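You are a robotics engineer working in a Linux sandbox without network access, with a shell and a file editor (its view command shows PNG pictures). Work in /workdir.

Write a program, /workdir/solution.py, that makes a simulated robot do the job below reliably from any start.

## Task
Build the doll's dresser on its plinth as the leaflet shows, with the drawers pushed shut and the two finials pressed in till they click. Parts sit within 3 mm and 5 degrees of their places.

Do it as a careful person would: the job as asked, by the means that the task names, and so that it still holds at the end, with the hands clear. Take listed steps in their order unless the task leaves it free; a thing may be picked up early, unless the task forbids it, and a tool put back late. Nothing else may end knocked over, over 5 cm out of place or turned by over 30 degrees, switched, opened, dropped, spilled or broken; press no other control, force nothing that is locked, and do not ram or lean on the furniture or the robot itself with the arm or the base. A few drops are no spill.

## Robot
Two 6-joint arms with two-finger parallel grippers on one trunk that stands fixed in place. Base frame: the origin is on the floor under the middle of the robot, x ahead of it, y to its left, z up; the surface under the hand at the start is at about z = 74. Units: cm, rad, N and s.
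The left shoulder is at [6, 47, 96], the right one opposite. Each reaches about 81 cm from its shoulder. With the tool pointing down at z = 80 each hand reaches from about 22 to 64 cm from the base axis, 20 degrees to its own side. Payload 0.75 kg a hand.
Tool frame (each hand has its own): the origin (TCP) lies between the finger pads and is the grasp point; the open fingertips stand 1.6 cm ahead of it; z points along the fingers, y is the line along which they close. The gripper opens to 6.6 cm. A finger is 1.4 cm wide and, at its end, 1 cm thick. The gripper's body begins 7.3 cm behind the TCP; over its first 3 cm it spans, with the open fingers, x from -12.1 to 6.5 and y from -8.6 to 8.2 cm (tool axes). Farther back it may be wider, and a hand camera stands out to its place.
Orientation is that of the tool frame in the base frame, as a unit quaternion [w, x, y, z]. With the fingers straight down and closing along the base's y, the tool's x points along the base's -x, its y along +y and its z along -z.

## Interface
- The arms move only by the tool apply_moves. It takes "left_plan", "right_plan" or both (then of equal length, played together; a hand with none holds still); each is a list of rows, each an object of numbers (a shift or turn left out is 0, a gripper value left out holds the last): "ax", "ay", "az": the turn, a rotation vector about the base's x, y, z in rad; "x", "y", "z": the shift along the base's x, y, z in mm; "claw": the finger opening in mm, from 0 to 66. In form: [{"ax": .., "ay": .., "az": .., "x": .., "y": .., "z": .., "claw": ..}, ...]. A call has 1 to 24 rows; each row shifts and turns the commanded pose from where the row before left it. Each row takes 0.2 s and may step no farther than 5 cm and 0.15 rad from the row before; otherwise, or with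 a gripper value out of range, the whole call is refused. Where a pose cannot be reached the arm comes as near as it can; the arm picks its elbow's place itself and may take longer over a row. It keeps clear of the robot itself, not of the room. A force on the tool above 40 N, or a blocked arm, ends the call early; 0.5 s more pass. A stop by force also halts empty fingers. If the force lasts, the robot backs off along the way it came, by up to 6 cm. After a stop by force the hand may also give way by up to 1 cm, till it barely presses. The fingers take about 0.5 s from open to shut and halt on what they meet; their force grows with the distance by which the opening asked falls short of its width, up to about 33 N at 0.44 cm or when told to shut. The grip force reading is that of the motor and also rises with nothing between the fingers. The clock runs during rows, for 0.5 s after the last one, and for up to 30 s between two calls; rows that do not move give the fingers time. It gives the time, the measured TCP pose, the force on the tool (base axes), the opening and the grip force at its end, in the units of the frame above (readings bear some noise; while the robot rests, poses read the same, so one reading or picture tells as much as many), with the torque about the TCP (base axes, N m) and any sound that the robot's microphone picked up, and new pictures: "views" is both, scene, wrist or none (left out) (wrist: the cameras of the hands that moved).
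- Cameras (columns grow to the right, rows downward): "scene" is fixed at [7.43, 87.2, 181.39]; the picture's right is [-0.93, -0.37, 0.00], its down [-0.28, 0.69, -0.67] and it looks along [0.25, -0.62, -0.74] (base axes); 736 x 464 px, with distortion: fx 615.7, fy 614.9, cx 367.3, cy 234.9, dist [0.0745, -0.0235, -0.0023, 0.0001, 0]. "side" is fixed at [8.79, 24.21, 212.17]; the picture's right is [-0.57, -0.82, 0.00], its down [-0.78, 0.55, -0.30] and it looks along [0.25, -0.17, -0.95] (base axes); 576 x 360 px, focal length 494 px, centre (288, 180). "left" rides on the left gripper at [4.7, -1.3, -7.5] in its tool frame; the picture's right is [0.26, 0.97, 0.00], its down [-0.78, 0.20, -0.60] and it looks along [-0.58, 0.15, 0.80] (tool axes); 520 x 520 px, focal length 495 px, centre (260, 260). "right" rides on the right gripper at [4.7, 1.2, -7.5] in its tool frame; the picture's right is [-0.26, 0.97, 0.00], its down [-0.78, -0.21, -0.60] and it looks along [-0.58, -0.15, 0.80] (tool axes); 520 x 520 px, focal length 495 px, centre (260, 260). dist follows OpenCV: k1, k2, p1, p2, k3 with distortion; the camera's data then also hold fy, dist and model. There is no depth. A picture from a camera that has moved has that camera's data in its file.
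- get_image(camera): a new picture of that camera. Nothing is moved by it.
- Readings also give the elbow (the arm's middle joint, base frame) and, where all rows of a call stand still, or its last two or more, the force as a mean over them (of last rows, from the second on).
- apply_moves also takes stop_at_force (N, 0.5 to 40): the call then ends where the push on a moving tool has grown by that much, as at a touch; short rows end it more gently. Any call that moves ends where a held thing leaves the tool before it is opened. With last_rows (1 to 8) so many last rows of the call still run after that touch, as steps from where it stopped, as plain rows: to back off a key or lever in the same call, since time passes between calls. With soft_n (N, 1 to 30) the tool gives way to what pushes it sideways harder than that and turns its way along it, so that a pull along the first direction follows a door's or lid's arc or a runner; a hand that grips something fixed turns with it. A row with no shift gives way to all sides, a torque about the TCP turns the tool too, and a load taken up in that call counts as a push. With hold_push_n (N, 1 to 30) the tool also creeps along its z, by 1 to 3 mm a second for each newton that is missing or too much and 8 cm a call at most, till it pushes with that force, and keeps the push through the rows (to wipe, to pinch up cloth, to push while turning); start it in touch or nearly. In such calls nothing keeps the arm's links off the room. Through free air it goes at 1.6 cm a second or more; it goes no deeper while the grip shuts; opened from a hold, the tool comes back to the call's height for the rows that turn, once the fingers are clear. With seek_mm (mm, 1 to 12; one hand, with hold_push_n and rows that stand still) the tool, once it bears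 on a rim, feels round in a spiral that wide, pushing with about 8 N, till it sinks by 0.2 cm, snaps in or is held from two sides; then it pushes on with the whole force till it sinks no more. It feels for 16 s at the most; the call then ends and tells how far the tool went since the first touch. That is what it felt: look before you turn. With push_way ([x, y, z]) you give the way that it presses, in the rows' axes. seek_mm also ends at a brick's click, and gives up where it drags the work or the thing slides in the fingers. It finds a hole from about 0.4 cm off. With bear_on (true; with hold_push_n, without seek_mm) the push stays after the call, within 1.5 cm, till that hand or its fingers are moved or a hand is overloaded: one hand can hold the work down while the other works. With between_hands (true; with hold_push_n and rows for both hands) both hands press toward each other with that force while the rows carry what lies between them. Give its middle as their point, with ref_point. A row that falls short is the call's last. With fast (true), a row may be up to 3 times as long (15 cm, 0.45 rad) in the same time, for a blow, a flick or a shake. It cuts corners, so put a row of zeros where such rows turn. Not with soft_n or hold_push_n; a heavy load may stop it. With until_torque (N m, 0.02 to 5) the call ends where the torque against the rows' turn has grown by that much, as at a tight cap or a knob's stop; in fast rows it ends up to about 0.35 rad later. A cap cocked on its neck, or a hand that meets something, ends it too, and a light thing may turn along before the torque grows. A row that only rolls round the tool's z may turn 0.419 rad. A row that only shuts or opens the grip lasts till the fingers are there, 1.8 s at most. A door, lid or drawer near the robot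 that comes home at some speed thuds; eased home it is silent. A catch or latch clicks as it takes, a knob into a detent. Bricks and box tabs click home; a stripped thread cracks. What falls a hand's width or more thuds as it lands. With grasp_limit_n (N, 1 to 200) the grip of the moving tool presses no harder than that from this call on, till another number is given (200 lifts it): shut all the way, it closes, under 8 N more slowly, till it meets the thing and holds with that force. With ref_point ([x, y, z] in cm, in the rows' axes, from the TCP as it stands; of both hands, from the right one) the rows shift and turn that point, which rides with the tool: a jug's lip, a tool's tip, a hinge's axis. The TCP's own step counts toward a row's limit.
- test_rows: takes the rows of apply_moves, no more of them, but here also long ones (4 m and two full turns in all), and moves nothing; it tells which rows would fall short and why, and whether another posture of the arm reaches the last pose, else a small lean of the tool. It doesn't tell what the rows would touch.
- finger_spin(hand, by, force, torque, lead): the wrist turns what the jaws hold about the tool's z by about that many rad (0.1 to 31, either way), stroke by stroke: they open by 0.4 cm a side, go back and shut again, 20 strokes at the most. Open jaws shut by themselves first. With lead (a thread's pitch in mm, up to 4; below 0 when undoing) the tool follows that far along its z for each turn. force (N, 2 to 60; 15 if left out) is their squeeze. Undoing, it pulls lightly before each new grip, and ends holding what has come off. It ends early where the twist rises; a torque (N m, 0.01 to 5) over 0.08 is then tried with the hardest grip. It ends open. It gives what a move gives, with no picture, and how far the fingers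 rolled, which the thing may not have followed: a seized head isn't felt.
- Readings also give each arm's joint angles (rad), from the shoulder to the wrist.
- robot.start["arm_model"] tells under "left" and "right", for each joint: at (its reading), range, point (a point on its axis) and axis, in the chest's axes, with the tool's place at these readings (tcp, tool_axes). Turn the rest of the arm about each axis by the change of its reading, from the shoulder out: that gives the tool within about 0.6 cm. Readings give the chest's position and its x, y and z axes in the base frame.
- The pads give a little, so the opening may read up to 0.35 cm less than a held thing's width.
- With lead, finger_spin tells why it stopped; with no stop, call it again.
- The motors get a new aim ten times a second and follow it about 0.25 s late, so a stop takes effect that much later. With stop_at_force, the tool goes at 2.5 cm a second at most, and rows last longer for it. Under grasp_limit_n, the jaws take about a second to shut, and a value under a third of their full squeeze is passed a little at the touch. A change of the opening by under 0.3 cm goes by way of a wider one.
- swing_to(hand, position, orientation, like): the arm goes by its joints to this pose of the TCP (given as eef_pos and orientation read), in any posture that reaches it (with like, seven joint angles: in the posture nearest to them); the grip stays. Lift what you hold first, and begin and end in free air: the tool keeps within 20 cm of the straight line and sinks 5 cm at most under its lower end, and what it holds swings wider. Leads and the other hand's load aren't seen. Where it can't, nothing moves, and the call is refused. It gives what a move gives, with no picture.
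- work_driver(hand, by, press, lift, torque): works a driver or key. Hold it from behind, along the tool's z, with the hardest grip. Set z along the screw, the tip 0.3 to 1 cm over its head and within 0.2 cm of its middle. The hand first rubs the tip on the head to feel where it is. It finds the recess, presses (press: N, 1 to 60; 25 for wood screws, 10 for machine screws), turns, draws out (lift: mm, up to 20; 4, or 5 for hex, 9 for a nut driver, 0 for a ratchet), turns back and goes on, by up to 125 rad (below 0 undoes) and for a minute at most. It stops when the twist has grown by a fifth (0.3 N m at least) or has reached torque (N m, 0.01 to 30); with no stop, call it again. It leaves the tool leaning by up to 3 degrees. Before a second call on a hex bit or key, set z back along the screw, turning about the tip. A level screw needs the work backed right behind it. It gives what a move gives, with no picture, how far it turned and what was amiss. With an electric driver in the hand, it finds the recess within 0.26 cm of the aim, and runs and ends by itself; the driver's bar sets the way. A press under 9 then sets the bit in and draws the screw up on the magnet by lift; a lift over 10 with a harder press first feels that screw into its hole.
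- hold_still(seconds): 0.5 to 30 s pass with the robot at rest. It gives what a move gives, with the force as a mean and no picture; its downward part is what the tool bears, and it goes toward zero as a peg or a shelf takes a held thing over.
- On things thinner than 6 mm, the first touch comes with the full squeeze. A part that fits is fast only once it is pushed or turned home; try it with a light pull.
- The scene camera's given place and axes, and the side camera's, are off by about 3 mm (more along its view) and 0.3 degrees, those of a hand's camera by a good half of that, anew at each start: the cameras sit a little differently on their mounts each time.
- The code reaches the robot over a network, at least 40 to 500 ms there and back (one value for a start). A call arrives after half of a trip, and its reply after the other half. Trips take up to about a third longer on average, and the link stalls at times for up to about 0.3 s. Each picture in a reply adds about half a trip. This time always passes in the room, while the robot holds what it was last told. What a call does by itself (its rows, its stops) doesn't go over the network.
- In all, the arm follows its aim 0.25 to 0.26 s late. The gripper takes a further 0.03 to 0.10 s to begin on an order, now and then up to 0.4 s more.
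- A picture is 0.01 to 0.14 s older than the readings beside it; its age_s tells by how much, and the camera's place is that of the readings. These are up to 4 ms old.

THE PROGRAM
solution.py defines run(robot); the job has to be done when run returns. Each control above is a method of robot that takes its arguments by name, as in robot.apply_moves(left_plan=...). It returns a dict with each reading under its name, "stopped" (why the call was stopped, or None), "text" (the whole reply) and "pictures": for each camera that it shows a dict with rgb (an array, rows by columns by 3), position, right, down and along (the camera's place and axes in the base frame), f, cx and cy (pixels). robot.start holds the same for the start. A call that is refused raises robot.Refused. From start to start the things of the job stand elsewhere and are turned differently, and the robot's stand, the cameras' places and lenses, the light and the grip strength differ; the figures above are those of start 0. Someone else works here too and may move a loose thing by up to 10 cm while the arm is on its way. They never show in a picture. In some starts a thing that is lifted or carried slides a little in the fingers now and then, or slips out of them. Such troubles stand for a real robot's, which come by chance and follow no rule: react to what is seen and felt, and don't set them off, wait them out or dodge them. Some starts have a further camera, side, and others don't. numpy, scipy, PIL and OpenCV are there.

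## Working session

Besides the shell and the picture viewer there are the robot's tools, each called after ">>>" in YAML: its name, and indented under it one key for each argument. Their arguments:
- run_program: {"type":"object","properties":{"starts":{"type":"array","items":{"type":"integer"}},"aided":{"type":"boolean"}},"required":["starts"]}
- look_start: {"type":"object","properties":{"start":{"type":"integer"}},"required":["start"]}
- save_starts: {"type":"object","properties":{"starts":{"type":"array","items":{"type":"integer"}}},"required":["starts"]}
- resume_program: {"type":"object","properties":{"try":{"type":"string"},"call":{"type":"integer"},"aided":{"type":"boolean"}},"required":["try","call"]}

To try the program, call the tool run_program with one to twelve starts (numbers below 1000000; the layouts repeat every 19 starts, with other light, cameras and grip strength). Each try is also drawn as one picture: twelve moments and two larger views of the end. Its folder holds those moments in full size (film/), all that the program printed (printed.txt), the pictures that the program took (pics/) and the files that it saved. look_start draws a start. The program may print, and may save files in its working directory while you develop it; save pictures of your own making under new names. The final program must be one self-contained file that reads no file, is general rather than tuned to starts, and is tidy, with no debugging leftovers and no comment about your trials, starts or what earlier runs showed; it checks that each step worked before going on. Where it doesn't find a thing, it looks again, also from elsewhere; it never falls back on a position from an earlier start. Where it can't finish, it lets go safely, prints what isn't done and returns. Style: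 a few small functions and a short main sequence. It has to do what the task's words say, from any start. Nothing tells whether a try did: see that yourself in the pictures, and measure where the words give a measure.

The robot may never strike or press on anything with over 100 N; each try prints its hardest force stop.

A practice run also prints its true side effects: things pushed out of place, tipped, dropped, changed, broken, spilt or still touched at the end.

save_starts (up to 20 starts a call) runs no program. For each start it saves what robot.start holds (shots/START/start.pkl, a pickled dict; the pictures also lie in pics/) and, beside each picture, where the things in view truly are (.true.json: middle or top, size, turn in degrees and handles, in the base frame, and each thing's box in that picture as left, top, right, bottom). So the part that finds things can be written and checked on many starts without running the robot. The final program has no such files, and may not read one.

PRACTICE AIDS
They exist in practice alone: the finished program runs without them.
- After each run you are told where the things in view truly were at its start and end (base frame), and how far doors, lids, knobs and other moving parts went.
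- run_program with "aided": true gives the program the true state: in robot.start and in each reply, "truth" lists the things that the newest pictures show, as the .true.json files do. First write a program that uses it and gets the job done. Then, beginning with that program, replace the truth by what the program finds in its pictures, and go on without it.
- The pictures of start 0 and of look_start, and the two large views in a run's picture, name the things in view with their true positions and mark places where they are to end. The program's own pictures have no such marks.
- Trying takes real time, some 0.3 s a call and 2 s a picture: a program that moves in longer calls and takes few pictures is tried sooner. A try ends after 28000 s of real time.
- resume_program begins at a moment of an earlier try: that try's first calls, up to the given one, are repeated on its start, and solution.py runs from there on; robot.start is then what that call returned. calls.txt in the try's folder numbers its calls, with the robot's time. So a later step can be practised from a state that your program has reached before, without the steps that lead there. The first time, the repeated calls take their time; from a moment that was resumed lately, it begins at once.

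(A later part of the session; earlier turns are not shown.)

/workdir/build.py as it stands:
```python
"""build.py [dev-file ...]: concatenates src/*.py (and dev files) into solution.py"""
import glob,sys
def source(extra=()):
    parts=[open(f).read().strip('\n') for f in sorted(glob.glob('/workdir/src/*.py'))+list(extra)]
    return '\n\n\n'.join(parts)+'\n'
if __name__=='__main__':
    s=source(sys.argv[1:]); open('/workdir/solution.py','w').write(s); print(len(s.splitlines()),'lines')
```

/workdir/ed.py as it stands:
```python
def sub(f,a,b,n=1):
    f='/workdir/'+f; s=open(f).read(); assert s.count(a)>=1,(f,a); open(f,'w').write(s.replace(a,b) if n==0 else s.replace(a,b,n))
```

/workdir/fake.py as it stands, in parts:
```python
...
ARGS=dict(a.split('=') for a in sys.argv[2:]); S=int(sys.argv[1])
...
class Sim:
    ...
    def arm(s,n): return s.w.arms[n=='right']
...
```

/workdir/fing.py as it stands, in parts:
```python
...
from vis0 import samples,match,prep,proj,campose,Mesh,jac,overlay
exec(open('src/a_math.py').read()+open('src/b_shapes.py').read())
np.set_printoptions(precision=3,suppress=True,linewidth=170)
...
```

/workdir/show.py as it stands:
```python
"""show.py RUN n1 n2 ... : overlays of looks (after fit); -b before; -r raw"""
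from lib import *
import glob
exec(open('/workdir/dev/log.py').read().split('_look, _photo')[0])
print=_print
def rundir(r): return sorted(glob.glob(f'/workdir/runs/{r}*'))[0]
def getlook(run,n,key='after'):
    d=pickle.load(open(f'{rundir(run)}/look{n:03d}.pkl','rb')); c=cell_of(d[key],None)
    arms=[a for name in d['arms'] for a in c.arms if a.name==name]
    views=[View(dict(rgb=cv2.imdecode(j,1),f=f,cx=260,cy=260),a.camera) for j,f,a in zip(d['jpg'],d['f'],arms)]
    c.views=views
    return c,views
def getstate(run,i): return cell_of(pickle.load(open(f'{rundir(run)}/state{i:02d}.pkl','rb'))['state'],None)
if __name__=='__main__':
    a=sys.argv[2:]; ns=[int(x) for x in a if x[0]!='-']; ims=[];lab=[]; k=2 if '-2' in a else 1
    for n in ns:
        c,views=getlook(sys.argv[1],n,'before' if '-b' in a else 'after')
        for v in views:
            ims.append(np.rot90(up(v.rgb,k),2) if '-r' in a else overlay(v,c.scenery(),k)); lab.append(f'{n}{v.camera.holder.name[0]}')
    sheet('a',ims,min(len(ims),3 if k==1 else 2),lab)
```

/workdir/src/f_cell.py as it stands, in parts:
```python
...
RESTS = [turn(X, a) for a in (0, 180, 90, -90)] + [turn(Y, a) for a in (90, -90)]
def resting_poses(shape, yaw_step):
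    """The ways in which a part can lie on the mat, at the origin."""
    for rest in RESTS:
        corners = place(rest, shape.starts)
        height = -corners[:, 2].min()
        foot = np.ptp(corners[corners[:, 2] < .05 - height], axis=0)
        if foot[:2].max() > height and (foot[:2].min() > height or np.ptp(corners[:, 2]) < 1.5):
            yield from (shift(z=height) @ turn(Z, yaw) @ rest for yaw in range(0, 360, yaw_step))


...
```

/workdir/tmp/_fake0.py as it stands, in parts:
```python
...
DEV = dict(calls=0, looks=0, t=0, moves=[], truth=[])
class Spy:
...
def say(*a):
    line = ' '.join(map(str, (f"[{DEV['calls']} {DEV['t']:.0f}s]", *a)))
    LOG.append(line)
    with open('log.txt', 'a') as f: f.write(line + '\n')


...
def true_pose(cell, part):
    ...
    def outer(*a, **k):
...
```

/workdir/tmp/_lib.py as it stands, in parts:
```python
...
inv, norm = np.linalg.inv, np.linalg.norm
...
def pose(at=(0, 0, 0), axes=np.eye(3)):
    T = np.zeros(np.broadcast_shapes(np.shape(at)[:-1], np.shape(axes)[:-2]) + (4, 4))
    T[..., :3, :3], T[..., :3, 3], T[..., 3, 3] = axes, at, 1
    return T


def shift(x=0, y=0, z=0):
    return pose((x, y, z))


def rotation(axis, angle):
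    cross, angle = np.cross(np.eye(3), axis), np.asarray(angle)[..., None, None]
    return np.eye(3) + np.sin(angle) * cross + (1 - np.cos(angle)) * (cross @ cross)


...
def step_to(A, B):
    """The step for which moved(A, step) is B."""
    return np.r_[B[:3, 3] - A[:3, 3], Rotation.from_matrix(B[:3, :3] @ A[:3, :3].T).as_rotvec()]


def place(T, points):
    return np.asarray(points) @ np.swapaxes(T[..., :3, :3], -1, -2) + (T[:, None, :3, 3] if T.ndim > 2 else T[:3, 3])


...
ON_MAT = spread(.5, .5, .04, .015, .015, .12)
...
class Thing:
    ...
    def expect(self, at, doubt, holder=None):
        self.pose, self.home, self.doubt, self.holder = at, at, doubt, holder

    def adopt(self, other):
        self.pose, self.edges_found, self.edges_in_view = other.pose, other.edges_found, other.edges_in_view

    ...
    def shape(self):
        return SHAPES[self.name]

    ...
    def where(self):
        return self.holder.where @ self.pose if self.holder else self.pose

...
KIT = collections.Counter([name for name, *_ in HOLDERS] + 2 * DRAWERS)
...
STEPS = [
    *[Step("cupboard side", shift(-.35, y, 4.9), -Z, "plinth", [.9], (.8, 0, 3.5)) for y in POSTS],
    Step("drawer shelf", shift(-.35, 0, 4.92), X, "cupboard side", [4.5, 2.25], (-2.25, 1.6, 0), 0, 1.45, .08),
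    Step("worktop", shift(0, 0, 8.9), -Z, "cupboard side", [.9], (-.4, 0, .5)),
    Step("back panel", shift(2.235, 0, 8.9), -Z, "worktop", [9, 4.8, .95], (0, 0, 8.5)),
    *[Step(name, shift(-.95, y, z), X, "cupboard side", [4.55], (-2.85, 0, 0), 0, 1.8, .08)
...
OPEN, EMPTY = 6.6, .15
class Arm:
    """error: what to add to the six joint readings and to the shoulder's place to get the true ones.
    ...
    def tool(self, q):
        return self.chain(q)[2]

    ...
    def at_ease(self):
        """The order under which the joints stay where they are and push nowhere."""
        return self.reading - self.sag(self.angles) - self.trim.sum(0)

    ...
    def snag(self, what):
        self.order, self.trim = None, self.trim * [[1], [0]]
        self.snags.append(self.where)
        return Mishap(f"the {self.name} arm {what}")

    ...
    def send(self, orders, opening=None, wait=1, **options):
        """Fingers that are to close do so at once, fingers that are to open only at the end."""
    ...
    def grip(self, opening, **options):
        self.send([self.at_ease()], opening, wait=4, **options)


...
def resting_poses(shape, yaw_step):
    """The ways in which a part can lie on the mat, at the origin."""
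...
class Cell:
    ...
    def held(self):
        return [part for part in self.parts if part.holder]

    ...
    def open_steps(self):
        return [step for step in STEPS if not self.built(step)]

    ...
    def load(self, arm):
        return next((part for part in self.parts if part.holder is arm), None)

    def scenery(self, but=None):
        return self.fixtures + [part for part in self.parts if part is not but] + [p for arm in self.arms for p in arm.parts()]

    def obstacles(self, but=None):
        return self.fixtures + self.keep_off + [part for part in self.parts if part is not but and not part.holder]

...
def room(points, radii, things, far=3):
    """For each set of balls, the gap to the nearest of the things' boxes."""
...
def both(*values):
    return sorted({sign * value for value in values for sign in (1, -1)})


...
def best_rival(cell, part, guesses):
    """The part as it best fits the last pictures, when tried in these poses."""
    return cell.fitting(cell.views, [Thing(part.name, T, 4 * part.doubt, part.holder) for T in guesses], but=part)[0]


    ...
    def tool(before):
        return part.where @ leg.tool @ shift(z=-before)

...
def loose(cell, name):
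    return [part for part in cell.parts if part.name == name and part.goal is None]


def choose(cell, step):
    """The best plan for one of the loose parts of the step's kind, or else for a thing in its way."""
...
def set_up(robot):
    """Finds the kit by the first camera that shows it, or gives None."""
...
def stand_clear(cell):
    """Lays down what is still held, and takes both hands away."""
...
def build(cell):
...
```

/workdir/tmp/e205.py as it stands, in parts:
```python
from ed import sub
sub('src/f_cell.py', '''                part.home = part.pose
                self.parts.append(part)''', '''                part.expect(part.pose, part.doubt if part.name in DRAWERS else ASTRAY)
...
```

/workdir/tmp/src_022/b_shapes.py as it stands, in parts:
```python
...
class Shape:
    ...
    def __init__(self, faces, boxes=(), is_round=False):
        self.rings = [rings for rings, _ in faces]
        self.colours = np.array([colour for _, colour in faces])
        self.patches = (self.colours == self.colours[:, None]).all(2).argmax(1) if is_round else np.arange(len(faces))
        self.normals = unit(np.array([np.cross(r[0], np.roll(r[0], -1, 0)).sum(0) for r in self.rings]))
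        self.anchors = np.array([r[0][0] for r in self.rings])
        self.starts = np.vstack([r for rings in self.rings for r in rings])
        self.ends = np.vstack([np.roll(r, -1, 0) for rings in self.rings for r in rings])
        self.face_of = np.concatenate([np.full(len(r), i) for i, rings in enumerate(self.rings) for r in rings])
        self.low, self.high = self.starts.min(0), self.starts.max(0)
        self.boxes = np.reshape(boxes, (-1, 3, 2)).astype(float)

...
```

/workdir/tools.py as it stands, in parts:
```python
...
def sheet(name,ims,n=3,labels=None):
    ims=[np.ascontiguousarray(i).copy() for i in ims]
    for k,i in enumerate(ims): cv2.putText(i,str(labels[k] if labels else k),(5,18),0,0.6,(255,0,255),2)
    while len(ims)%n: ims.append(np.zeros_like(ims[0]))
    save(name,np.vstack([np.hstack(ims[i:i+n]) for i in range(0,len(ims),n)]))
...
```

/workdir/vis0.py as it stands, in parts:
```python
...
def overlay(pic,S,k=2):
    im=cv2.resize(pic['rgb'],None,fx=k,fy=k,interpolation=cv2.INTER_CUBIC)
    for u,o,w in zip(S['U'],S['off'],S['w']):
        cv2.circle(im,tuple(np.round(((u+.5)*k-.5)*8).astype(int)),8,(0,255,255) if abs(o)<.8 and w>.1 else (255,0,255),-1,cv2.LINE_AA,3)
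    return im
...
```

View /workdir/tmp/a.png

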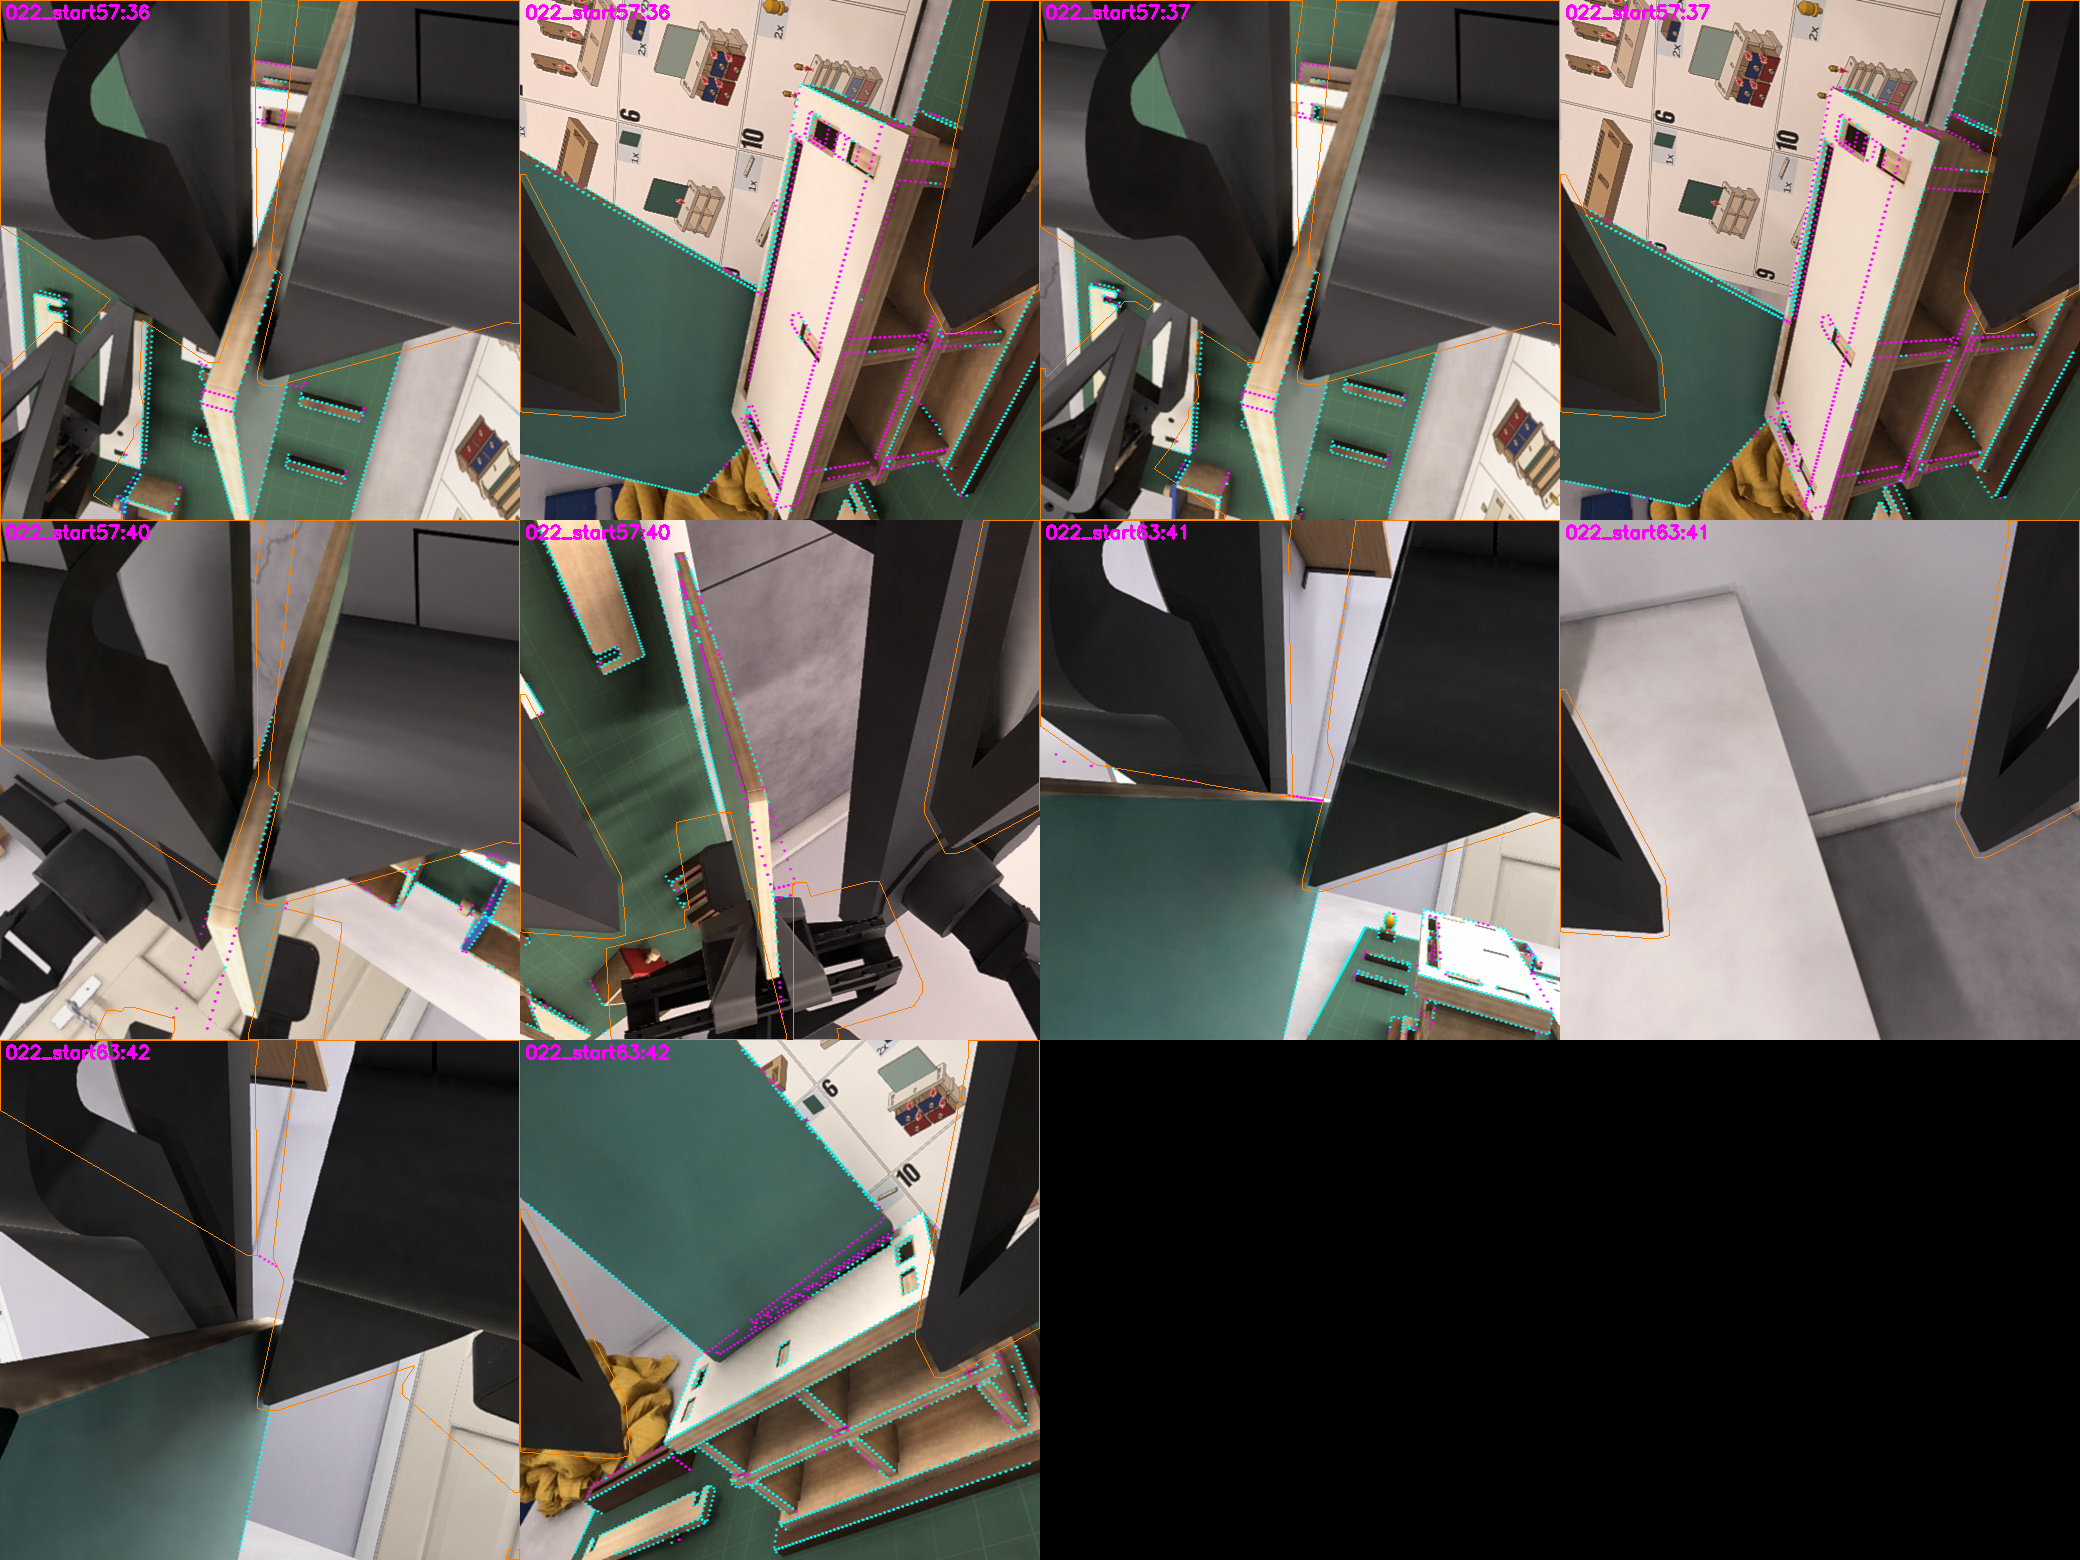

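```bash
cd /workdir && cat > tmp/t88.py <<'EOF'
import sys,time; sys.path.insert(0,'/workdir')
from show import *
run,n='022_start63',42
c,views=getlook(run,int(n)); DEV['truth']=pickle.load(open(f'{rundir(run)}/look{int(n):03d}.pkl','rb'))['truth']
part=c.held[0]; print(part.pose, part.doubt.diagonal()**.5)
for far in both(.7,1.4,2.1):
    b=best_rival(c,part,[part.pose@shift(z=far)]); print(far,f'{b.edges_found:.0f}/{b.edges_in_view:.0f}',true_pose(c,b))
b=best_rival(c,part,[part.pose@shift(z=-.9)]); part.adopt(b)
sheet('a',[overlay(v,c.scenery(),2) for v in views],2,['l','r'])
EOF
python3 tmp/t88.py
```

```text
[[-0.02  0.6  -0.8   7.75]
 [ 1.    0.03  0.    0.15]
 [ 0.02 -0.8  -0.6   2.19]
 [ 0.    0.    0.    1.  ]] [0.6  0.3  0.6  0.15 0.15 0.15]
-2.1 106/159  true-est +0.9 +0.6 +11.3 yaw 7 tilt 2
-1.4 92/121  true-est +0.8 +0.4 +3.8 yaw 7 tilt 2
-0.7 91/110  true-est +0.5 +0.2 -0.7 yaw 7 tilt 2
0.7 123/174  true-est +0.5 +0.1 -12.8 yaw 7 tilt 2
1.4 102/153  true-est +0.4 -0.1 -20.2 yaw 7 tilt 2
2.1 101/142  true-est +0.2 -0.3 -27.3 yaw 7 tilt 2
```

View /workdir/tmp/a.png

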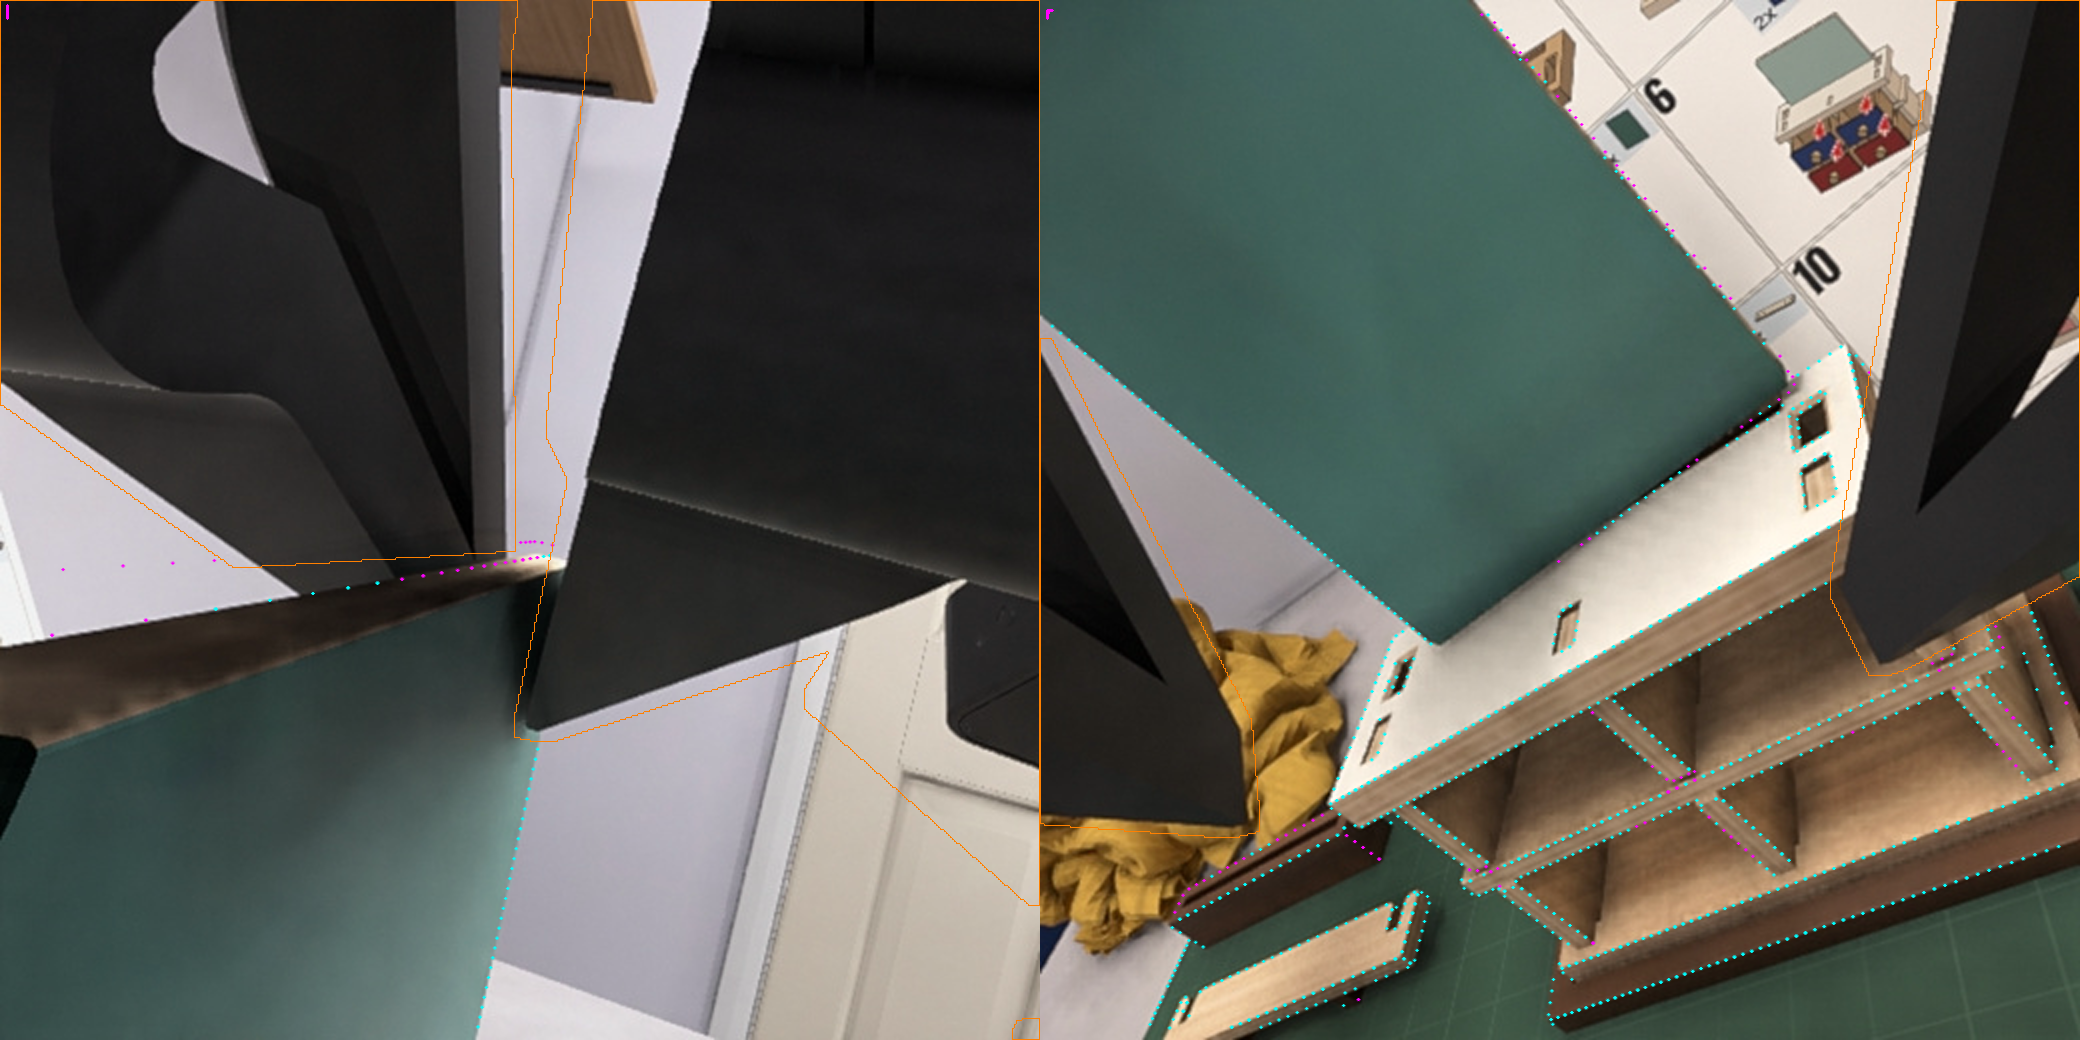

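```bash
cd /workdir && cat > dev/drop.py <<'EOF'
ATTEMPTS = 5
CAP = 1500
_pick_up, _follow3, _advance3 = pick_up, Arm.follow, advance
ALL = list(STEPS)


def number(step):
    return [s is step for s in ALL].index(True)


def pick_up(cell, part, leg, berth):
    k = number(DEV['step'])
    if k in DEV['drops'] and part.name == DEV['step'].name:
        DEV['drop'] = part, part.where[:3, 3], DEV['luck'].uniform(1.5, 3) if part.name == 'back panel' else DEV['luck'].uniform(2, 7), k
    return _pick_up(cell, part, leg, berth)


def follow(arm, path, force=None, opening=None):
    if DEV.get('drop') and DEV['drop'][0].holder is arm:
        part, start, far, k = DEV['drop']
        gone = norm((arm.tool(np.array(path)) @ part.pose)[:, :3, 3] - start, axis=1) > far
        if gone.any():
            DEV['drop'] = None
            DEV['drops'].remove(k)
            _follow3(arm, path[:gone.argmax() + 1], force, opening)
            say('DROP', part.name, part.where[:3, 3] - start)
            arm.send([arm.at_ease()], min(part.width + 1.6, OPEN), wait=4)
            arm.grip(0)
            raise arm.snag('stopped: injected drop')
    return _follow3(arm, path, force, opening)


Arm.follow = follow


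def advance(cell):
    if DEV['t'] > CAP: raise SystemError('time cap')
    return _advance3(cell)


def dev_run(robot):
    DEV['luck'] = luck = np.random.default_rng(int(abs(sum(robot.start['left_joint angles']) * 1e3 + sum(robot.start['right_eef_pos']) * 1e4)))
    kinds = [(range(6), range(6)), ((0, 2, 4, 10, 11, 12, 13, 14), (10, 11, 12, 13, 14)), ((0, 2, 4, 10, 11, 14, 15, 16), (4, 14, 15, 16)),
             ((0, 1, 2, 3, 6, 7, 8, 9), (3, 6, 7, 8, 9))]
    steps, drops = kinds[KIND if 'KIND' in globals() else luck.choice(4, p=(.32, .28, .25, .15))]
    STEPS[:], DEV['drops'] = [ALL[k] for k in steps], list(drops)
    say('DROPS', DEV['drops'])
    cell = set_up(robot)
    while cell.open_steps:
        build(cell)
        if cell.open_steps:
            print('SKIP', cell.open_steps[0].name)
            stand_clear(cell)
            step = cell.open_steps[0]
            STEPS[:], cell.setbacks = [s for s in STEPS if s is not step], 0
            for name in cell.lost: KIT[name] = sum(p.name == name for p in cell.parts)
    print('end')
EOF
sed -n 1,200p fake.py | head -120
```

```text
"""fake.py START [drop=K] [first=I]: runs the logged build on a purely kinematic stand-in (catches exceptions)"""
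import os,sys,shutil; os.environ['OMP_NUM_THREADS']='1'; os.environ['OPENBLAS_NUM_THREADS']='1'
sys.path.insert(0,'/workdir')
import build as _b
from tools import load,truth
ARGS=dict(a.split('=') for a in sys.argv[2:]); S=int(sys.argv[1])
START,TRUTH=load(S),truth(S)
src=_b.source(['/workdir/dev/log.py']); f=f'/workdir/tmp/_fake{S}.py'; open(f,'w').write(src)
out=f'/workdir/runs/fake{S}_start{S}'; shutil.rmtree(out,ignore_errors=True); os.makedirs(out); os.chdir(out)
exec(compile(src,f,'exec'))
cv2.setNumThreads(1); FRICTION*=0; SAG_BY_LEVER*=0; STIFFNESS*=30
OFF={0:(0,0),8:(0,0),11:(0,0),1:(-5,0),3:(0,5),15:(0,5),17:(0,5),4:(-5,10),6:(5,10),7:(0,-5),16:(0,-5),18:(5,0)}
o=OFF.get(S%19,(-5,-5)); O=np.array([54+o[0],7.5+o[1],76.5])
class Sim:
    class Refused(Exception): pass
    def __init__(s):
        s.start=START; s.kit=shift(*O); s.w=Cell(s,s.kit); s.t=0; s.grips=0; s.moves=0
        for t in TRUTH:
            if 'doll' in t['name']: s.w.parts.append(Thing(t['name'].replace('doll ',''),shift(*(np.array(t['centre'])-O+(0,0,.03)))@turn(Z,t['yaw']+90),ON_MAT))
        s.cmd={a.name:a.where for a in s.w.arms}; s.also={}
    def reply(s,extra=''):
        r=dict(t=s.t,stopped=None,text='t: 0'+extra)
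        for a in s.w.arms:
            r.update({a.name+'_joint angles':np.insert(a.reading,2,0).round(3),a.name+'_eef_pos':place(s.kit,a.where[:3,3]).round(2),a.name+'_opening':round(a.opening,2),a.name+'_ft_force':[0,0,0],a.name+'_grip_force':0})
        return r
    def put(s,a):
        q=a.solve(s.cmd[a.name])
        if not np.isfinite(q).all():
            old=JOINT_STOPS.copy(); JOINT_STOPS[:]+=[[-.2],[.2]]; q=a.solve(s.cmd[a.name]); JOINT_STOPS[:]=old
        a.reading=q+1.0*a.sag(q); a.where=a.tool(a.reading)
    def near(s,p):
        for step in STEPS:
            d=step_to(p.where,step.goal)[:3]
            if step.name==p.name and norm(np.cross(d,step.way))<.6 and -9<d@step.way<step.gates[0]: return step,d@step.way
        return None,0
    def fall(s,p,wild=False):
        step,d=s.near(p); T=p.where
        if step and not wild: p.expect(shift(-d*step.way[0])@step.goal,ON_MAT); return
        rests=list(resting_poses(p.shape,1)); R=max(rests,key=lambda R:np.trace(R[:3,:3].T@T[:3,:3]))
        p.expect(shift(*T[:2,3],0)@R,ON_MAT)
    def swing_to(s,hand,position,orientation,like):
        s.cmd[hand]=inv(s.kit)@pose(position,Rotation.from_quat(np.roll(orientation,-1)).as_matrix()); s.put(s.arm(hand)); return s.reply()
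    def arm(s,n): return s.w.arms[n=='right']
    def apply_moves(s,grasp_limit_n=None,**k):
        (key,rows),=k.items(); a=s.arm(key[:-5]); extra=''; assert 1<=len(rows)<=24
        for r in rows:
            st=np.array([r.get(c,0) for c in ('x','y','z','ax','ay','az')])/(10,10,10,1,1,1); assert norm(st[:3])<=5 and norm(st[3:])<=.15
            s.cmd[a.name]=moved(s.cmd[a.name],st); s.put(a); s.t+=.2; p=s.w.load(a)
            if p:
                step,d=s.near(p)
                if step and d<0:
                    if d<-.03 and p.name=='finial': extra='\nheard: snap'
                    a.reading=a.solve(shift(*step.way*d)@a.where); a.where=a.tool(a.reading)
            if 'claw' in r:
                c=r['claw']/10; assert 0<=c<=6.6
                if c>a.opening+.05:
                    s.also.pop(a.name,None)
                    if p and s.also: b=a.other; p.expect(inv(b.where)@p.where,GRIPPED,b); s.also={}
                    elif p: s.fall(p)
                    a.opening=c
                elif not p and a.name not in s.also:
                    was,a.opening=a.opening,c
                    for p in s.w.parts[1:] if c==0 and was>.3 else ():
                        if room(place(a.where,[PAD])[None],0,[p])[0]<.35 or 'drawer' in p.name and norm(place(a.where,PAD)-p.where[:3,3])<2.5:
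                            L=place(inv(a.where)@p.where,p.shape.points); L=L[(abs(L[:,0])<1)&(abs(L[:,2]-1.)<1)]
                            a.opening=(1.4 if p.name=='finial' else np.ptp(L[:,1]))-.1; s.grips+=1; s.moves=0
                            if p.holder: s.also[a.name]=1
                            else: p.expect(inv(a.where)@p.where,GRIPPED,a)
            if a.opening==0:
                for p in s.w.parts:
                    step,d=s.near(p)
                    if step and not p.holder:
                        tips=place(a.where,FINGERTIPS); gap=place(p.where,step.spot)-tips[(tips@step.way).argmax()]
                        if norm(np.cross(gap,step.way))<1.3 and -.5<gap@step.way<0: p.expect(shift(*step.way*min(d,-gap@step.way))@p.where,ON_MAT)
        s.moves+=1; s.t+=.7
        if str(s.grips) in ARGS.get('drop','').split(',') and s.moves==3 and s.w.load(a): say('FAKE DROP',s.w.load(a).name,s.w.load(a).where[:3,3]); p=s.w.load(a); p.expect(shift(*dice.uniform((-14,-8),(-9,8)),0)@pose(axes=p.where[:3,:3]),ON_MAT); s.fall(p,True); a.opening=0
        return s.reply(extra)
    def get_image(s,camera):
        if camera in('scene','side'): return dict(s.reply(),pictures=START['pictures'])
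        a=s.arm(camera); pic=dict(rgb=np.zeros((1040,1040,3),np.uint8),f=990,cx=520,cy=520)
        d=draw(View(pic,a.camera),s.w.scenery()); rgb=cv2.resize(np.nan_to_num(d.colours,nan=170).astype(np.uint8)[d.face],(520,520),interpolation=cv2.INTER_AREA)
        return dict(t=s.t,stopped=None,text='',pictures={camera:dict(rgb=rgb,f=495,cx=260,cy=260)})
if 'steps' in ARGS: STEPS[:]=[STEPS[int(k)] for k in ARGS['steps'].split(',')]
run(Sim())
```

```bash
cd /workdir && cat > tmp/t89.py <<'EOF'
"""t89.py RUN steps trials: can the planner bring dropped parts to their goals?"""
import os; os.environ['OMP_NUM_THREADS']='1'; os.environ['OPENBLAS_NUM_THREADS']='1'
import sys,time; sys.path.insert(0,'/workdir')
from show import *
run=sys.argv[1]; rng=np.random.default_rng(int(sys.argv[4]) if len(sys.argv)>4 else 0)
for k in map(int,sys.argv[2].split(',')):
    step=STEPS[k]; res=[]
    for trial in range(int(sys.argv[3])):
        c=getstate(run,k); part=loose(c,step.name)[rng.integers(len(loose(c,step.name)))]
        rests=list(resting_poses(part.shape,10))
        if part.name in('drawer shelf','plate shelf'): rests=[r for r in rests if r[2,2]>.9]
        if part.name in('worktop','cornice'): rests=[r for r in rests if r[2,2]>.9 or trial%3==0]
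        for _ in range(50):
            T=shift(*part.where[:2,3]+rng.normal(0,3,2)-part.where[:2,3]*.15)@rests[rng.integers(len(rests))]
            if 'shelf' in part.name or part.name in('worktop','cornice'): T=pose(T[:3,3],rotation(Z,rng.normal(0,.4))@(T[:3,:3] if T[2,2]<.9 else np.eye(3)))
            poses=pose(np.outer(np.arange(0,3,.1),Z))@T
            free=room(place(poses,part.shape.points),0,c.obstacles(but=part))>-.03
            if free[0] or free.any() and part.shape.high[1]>5: T=poses[free.argmax()]; break
        part.expect(T,ON_MAT); c.parts=[p for p in c.parts if p is part or p.name!=part.name or p.goal is not None]
        t=time.time()
        try:
            b=choose(c,step); r=f"cost {b.cost:.1f} {b.part.name} {b.leg.arm.name} w{b.leg.width} then {type(b.then).__name__}"
        except Mishap as e: r='FAIL '+str(e)
        print(k,step.name,T[:3,3],np.degrees(step_to(np.eye(4),T)[3:]).round(),f'{time.time()-t:.0f}s',r,flush=True)
EOF
(timeout 550 python3 tmp/t89.py 022_start58 0,2,3,4,10,11 6 > tmp/o1.txt 2>&1 &); timeout 550 python3 tmp/t89.py 022_start59 12,13,14,15,16,6 6 > tmp/o2.txt 2>&1; sleep 5; cat tmp/o1.txt tmp/o2.txt
```

```text
0 cupboard side [-9.8  16.62  0.3 ] [89. 16. 16.] 2s cost 8.0 cupboard side left w4.5 then NoneType
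0 cupboard side [-9.42 10.84  0.3 ] [-84.  39. -39.] 8s cost 8.3 cupboard side left w4.5 then Leg
0 cupboard side [-9.86 12.97  0.3 ] [ 45. -98. -98.] 9s cost 8.3 cupboard side left w4.5 then Leg
0 cupboard side [-8.02 24.02  0.3 ] [ 69. -69. -69.] 9s cost 8.5 cupboard side left w4.5 then NoneType
0 cupboard side [-10.8  19.1   0.3] [ 69. -69. -69.] 8s cost 8.3 cupboard side left w4.5 then Leg
0 cupboard side [-10.93  18.12   0.3 ] [ -30.  110. -110.] 8s cost 9.5 cupboard side left w4.5 then Leg
2 cupboard side [-11.71  21.03   0.3 ] [-90.  -0.  -0.] 3s cost 20.2 cupboard side left w4.5 then Leg
2 cupboard side [-22.71  18.96   0.3 ] [-84. -39.  39.] 3s cost 10.2 cupboard side left w4.5 then Leg
2 cupboard side [-10.92  14.49   0.3 ] [-89.  16. -16.] 3s cost 11.6 cupboard side left w4.5 then Leg
2 cupboard side [-10.65  17.72   0.3 ] [ -30.  110. -110.] 3s cost 24.8 cupboard side left w4.5 then Leg
2 cupboard side [-10.05  17.     0.3 ] [-84. -39.  39.] 3s cost 18.7 cupboard side left w4.5 then Leg
2 cupboard side [-21.42  16.04   0.3 ] [  11. -122. -122.] 3s cost 12.4 cupboard side left w4.5 then Leg
3 drawer shelf [ -4.16 -16.23   2.08] [  0.   0. -89.] 1s cost 6.7 drawer shelf right w4.5 then Leg
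3 drawer shelf [ -2.69 -17.59   2.08] [  0.   0. -27.] 1s cost 5.9 drawer shelf right w4.5 then Leg
3 drawer shelf [ -5.11 -16.5    1.08] [0. 0. 0.] 1s cost 8.4 drawer shelf right w4.5 then Leg
3 drawer shelf [ -5.35 -15.04   1.08] [0. 0. 5.] 1s cost 7.9 drawer shelf left w4.5 then NoneType
3 drawer shelf [ -0.98 -19.49   1.08] [0. 0. 8.] 1s cost 22.0 drawer shelf left w4.5 then Leg
3 drawer shelf [  0.9  -14.11   2.08] [  0.   0. -17.] 1s cost 10.1 drawer shelf right w4.5 then Leg
4 worktop [  8.11 -14.54   0.5 ] [ 0.  0. -0.] 50s cost 12.0 worktop right w5.8 then Leg
4 worktop [  5.74 -13.27   0.5 ] [ 0.  0. -7.] 1s cost 5.5 worktop right w5.8 then NoneType
4 worktop [  4.85 -17.07   0.5 ] [ 0.  0. -3.] 1s cost 5.5 worktop right w5.8 then NoneType
4 worktop [ -0.72 -15.86   0.5 ] [ 35. 177.   0.] 1s cost 6.7 worktop right w5.8 then Leg
4 worktop [  2.13 -17.66   0.5 ] [ 0.  0. 17.] 1s cost 5.7 worktop right w5.8 then NoneType
4 worktop [ 2.88 -9.96  1.9 ] [0. 0. 7.] 1s cost 2.0 worktop right w5.8 then NoneType
10 rack side [-9.78 24.83  0.3 ] [-90.  -0.  -0.] 14s cost 8.2 rack side left w2.4 then Leg
10 rack side [-11.67  26.16   0.3 ] [-89.  16. -16.] 14s cost 8.2 rack side left w2.4 then Leg
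10 rack side [-10.28  23.8    0.3 ] [-86. -31.  31.] 12s cost 8.2 rack side left w2.4 then Leg
10 rack side [-13.58  25.81   0.3 ] [  11. -122. -122.] 11s cost 12.7 rack side left w2.4 then Leg
10 rack side [-11.25  21.87   0.3 ] [ 84. -39. -39.] 12s cost 8.2 rack side left w2.4 then Leg
10 rack side [-9.99 28.38  0.3 ] [-78.  54. -54.] 15s cost 8.2 rack side left w2.4 then Leg
11 rack side [-12.15  26.72   0.3 ] [45. 98. 98.] 3s cost 4.9 rack side left w2.4 then NoneType
11 rack side [-13.28  29.06   0.3 ] [ -11. -122.  122.] 9s cost 11.9 rack side left w2.4 then Leg
11 rack side [-13.47  29.12   0.3 ] [ 69. -69. -69.] 3s cost 5.3 rack side left w2.4 then NoneType
11 rack side [-14.89  24.45   0.3 ] [-69.  69. -69.] 9s cost 11.5 rack side left w2.4 then Leg
11 rack side [-9.44 32.22  0.3 ] [90. -8. -8.] 3s cost 4.9 rack side left w2.4 then NoneType
11 rack side [-11.43  29.5    0.3 ] [  -0. -127.  127.] 10s cost 11.5 rack side left w2.4 then Leg
12 plate shelf [ 0.38 20.21  1.08] [0. 0. 2.] 3s cost 8.5 plate shelf left w2.4 then Leg
12 plate shelf [-13.79 -11.56   2.08] [ 0.  0. 22.] 1s cost 7.5 plate shelf right w2.4 then Leg
12 plate shelf [-3.02 16.42  0.28] [0. 0. 1.] 2s cost 11.6 plate shelf left w2.4 then Leg
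12 plate shelf [-15.53 -19.21   2.08] [  0.   0. -17.] 1s cost 7.6 plate shelf right w2.4 then Leg
12 plate shelf [-15.82 -14.24   2.08] [ 0.  0. 24.] 1s cost 7.4 plate shelf right w2.4 then Leg
12 plate shelf [-10.78 -17.47   2.08] [0. 0. 8.] 2s cost 11.2 plate shelf right w2.4 then Leg
13 plate shelf [ 3.52 18.58  2.48] [  0.   0. -21.] 1s cost 4.6 plate shelf left w2.4 then Leg
13 plate shelf [-0.57 18.96  1.08] [  0.   0. -23.] 2s cost 4.9 plate shelf left w2.4 then Leg
13 plate shelf [ 0.18 17.82  1.08] [0. 0. 5.] 1s cost 3.9 plate shelf left w2.4 then Leg
13 plate shelf [ 1.87 16.34  0.28] [ 0.  0. -3.] 1s cost 7.6 plate shelf left w2.4 then Leg
13 plate shelf [ 3.16 22.78  2.48] [ 0.  0. 35.] 1s cost 3.8 plate shelf left w2.4 then Leg
13 plate shelf [ 4.84 20.64  2.48] [0. 0. 6.] 2s cost 5.1 plate shelf left w2.4 then Leg
14 cornice [-10.25 -11.1    0.5 ] [  18. -179.   -0.] 1s cost 6.7 cornice right w3.7 then Leg
14 cornice [ -5.36 -14.4    0.5 ] [  0.   0. -28.] 2s cost 5.0 cornice right w3.7 then NoneType
14 cornice [ -9.32 -13.5    0.5 ] [0. 0. 9.] 1s cost 4.1 cornice right w3.7 then NoneType
14 cornice [ -8.01 -13.38   0.5 ] [  0.   0. -27.] 2s cost 5.5 cornice right w3.7 then NoneType
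14 cornice [-11.29 -16.78   0.5 ] [ 0.  0. 40.] 1s cost 4.4 cornice left w3.7 then NoneType
14 cornice [-10.79 -14.48   0.5 ] [ 0.  0. -6.] 1s cost 4.1 cornice right w3.7 then NoneType
15 finial [  9.08 -24.27   0.7 ] [ 74. -62. -62.] 8s cost 7.4 finial right w1.4 then NoneType
15 finial [  5.28 -24.12   0.7 ] [ 30. 110. 110.] 334s cost 8.6 finial right w1.4 then NoneType
```

```bash
cd /workdir && cat > tmp/e206.py <<'EOF'
from ed import sub
sub('src/f_cell.py', '    for rest in RESTS:\n', '    for rest in RESTS[:3] if shape.is_round else RESTS:\n')
sub('src/b_shapes.py', '''        self.rings = [rings for rings, _ in faces]
''', '''        self.rings, self.is_round = [rings for rings, _ in faces], is_round
''')
sub('fake.py', "src=_b.source(['/workdir/dev/log.py'])", "src=_b.source(['/workdir/dev/log.py']+['/workdir/dev/drop.py']*('kind' in ARGS))")
sub('fake.py', "if 'steps' in ARGS:", "if 'kind' in ARGS: KIND=int(ARGS['kind'])\nif 'steps' in ARGS:")
EOF
PYTHONPATH=. python3 tmp/e206.py; (timeout 570 python3 fake.py 0 kind=0 > tmp/fake0.txt 2>&1 &) ; timeout 570 python3 fake.py 3 kind=2 > tmp/fake3.txt 2>&1; cat tmp/fake0.txt tmp/fake3.txt
```

```text
[376 785s] real 289 cpu 285 step 5 | opped: injected drop. | Trying again: no free way for the left arm. | Trying again: the worktop has slipped out of the fingers. | Trying again: the left arm stopped: injected drop. | Trying again: the back panel cannot be brought to its place as it lies. | Trying again: the back panel cannot be brought to its place as it lies. | Trying again: the back panel cannot be brought to its place as it lies. | Trying again: the back panel cannot be brought to its place as it lies. | SKIP back panel | end
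```

```bash
cd /workdir && grep -n "DROP\|PRINT\|STEP\|search\|examine" runs/fake3_start3/log.txt | cut -c1-200 | tail -40; tail -3 runs/fake3_start3/log.txt | cut -c1-200; echo; grep -n "DROP\|PRINT\|STEP\|search\|examine" runs/fake0_start0/log.txt | cut -c1-200 | tail -50
```

```text
1:[0 0s] DROPS [4, 14, 15, 16]
2:[1 0s] === STEP 0 cupboard side
5:[4 4s]      search ['blue drawer', 'red drawer'] -> ['red drawer [-6.48 28.79  1.53] [ -0.   0. -27.]']
8:[7 7s]      search ['blue drawer', 'red drawer'] -> ['blue drawer [-17.45 -30.82   1.53] [ 0.  0. -0.]', 'blue drawer [ -8.48 -30.8    1.53] [ 0. -0.  0.]']
11:[9 10s]      search ['red drawer'] -> ['red drawer [-15.8   -4.5    1.53] [  0.  -0. -83.]']
33:[29 43s] === STEP 1 cupboard side
55:[50 78s] === STEP 2 worktop
63:[58 98s] DROP worktop [-2.03  0.43  6.55]
66:[60 102s] PRINT Trying again: the right arm stopped: injected drop.
70:[62 106s]      search ['worktop'] -> []
73:[65 111s]      search ['worktop'] -> ['worktop [  3.21 -17.78   0.5 ] [ 0. -0. -0.]']
74:[65 111s] examine worktop [  3.21 -17.78   0.5 ]
112:[108 192s] === STEP 3 rack side
134:[131 241s] === STEP 4 rack side
156:[154 288s] === STEP 5 cornice
163:[162 308s] DROP cornice [0.   0.03 2.37]
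164:[164 312s] PRINT Trying again: the left arm stopped: injected drop.
168:[168 322s]      search ['cornice'] -> []
171:[170 326s]      search ['cornice'] -> ['cornice [-10.96 -18.19   0.5 ] [-0. -0.  0.]']
172:[170 326s] examine cornice [-10.96 -18.19   0.5 ]
200:[199 376s] === STEP 6 finial
201:[199 376s] PRINT Trying again: the finial cannot be brought to its place as it lies.
[199 376s] === STEP 6 finial
[199 376s] PRINT Trying again: the finial cannot be brought to its place as it lies.
[199 376s] recover 

1:[0 0s] DROPS [0, 1, 2, 3, 4, 5]
2:[1 0s] === STEP 0 cupboard side
5:[4 4s]      search ['blue drawer', 'red drawer'] -> ['red drawer [-7.7  21.49  1.53] [-0. -0. 27.]', 'red drawer [-9.51  4.16  1.53] [ -0.  -0. -18.]']
8:[7 7s]      search ['blue drawer'] -> ['blue drawer [-17.47 -30.82   1.54] [ 0. -0.  0.]', 'blue drawer [ -8.5  -30.79   1.53] [ 0.  0. -0.]']
15:[14 25s] DROP cupboard side [-0.   -0.01  3.01]
16:[16 28s] PRINT Trying again: the left arm stopped: injected drop.
20:[19 32s]      search ['cupboard side'] -> ['cupboard side [-16.45  12.96   1.  ] [93. -0. -1.]']
21:[19 32s] examine cupboard side [-16.45  12.96   1.  ]
46:[45 82s] === STEP 1 cupboard side
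53:[51 97s] DROP cupboard side [-0.02  0.01  3.17]
54:[53 100s] PRINT Trying again: the left arm stopped: injected drop.
58:[56 105s]      search ['cupboard side'] -> ['cupboard side [-16.44  22.04   0.73] [-89.   1.   1.]']
59:[56 105s] examine cupboard side [-16.44  22.04   0.73]
104:[113 229s] === STEP 2 cupboard side
112:[121 250s] DROP cupboard side [-2.9  -4.12  2.99]
115:[123 253s] PRINT Trying again: the left arm stopped: injected drop.
119:[126 256s]      search ['cupboard side'] -> ['cupboard side [-19.3   17.96   0.71] [-85. -29.  30.]']
120:[126 256s] examine cupboard side [-19.3   17.96   0.71]
167:[181 366s] === STEP 3 drawer shelf
189:[203 416s] DROP drawer shelf [0.41 0.6  4.13]
192:[205 419s] PRINT Trying again: the right arm stopped: injected drop.
196:[208 427s]      search ['drawer shelf'] -> []
199:[211 432s]      search ['drawer shelf'] -> ['drawer shelf [ -3.09 -17.58   0.28] [-0.  0.  1.]']
200:[211 432s] examine drawer shelf [ -3.09 -17.58   0.28]
217:[225 467s] PRINT Trying again: no free way for the left arm.
265:[275 573s] === STEP 4 worktop
273:[284 594s] DROP worktop [0.54 0.67 4.42]
276:[291 613s] PRINT Trying again: the worktop has slipped out of the fingers.
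280:[293 617s]      search ['worktop'] -> []
283:[295 622s]      search ['worktop'] -> ['worktop [  5.76 -17.48   0.5 ] [ 0. -0. -0.]']
284:[295 622s] examine worktop [  5.76 -17.48   0.5 ]
322:[339 705s] === STEP 5 back panel
329:[346 721s] DROP back panel [-0.04  0.03  1.95]
330:[348 724s] PRINT Trying again: the left arm stopped: injected drop.
334:[351 728s]      search ['back panel'] -> []
337:[353 732s]      search ['back panel'] -> []
340:[355 735s]      search ['back panel'] -> []
343:[357 738s]      search ['back panel'] -> []
346:[359 741s]      search ['back panel'] -> ['back panel [ 6.52 25.5   0.41] [ 0. 89.  0.]']
347:[359 741s] examine back panel [ 6.52 25.5   0.41]
351:[365 756s] PRINT Trying again: the back panel cannot be brought to its place as it lies.
353:[368 773s] PRINT Trying again: the back panel cannot be brought to its place as it lies.
355:[370 776s] PRINT Trying again: the back panel cannot be brought to its place as it lies.
357:[372 779s] PRINT Trying again: the back panel cannot be brought to its place as it lies.
358:[372 779s] PRINT SKIP back panel
361:[376 785s] PRINT end
```

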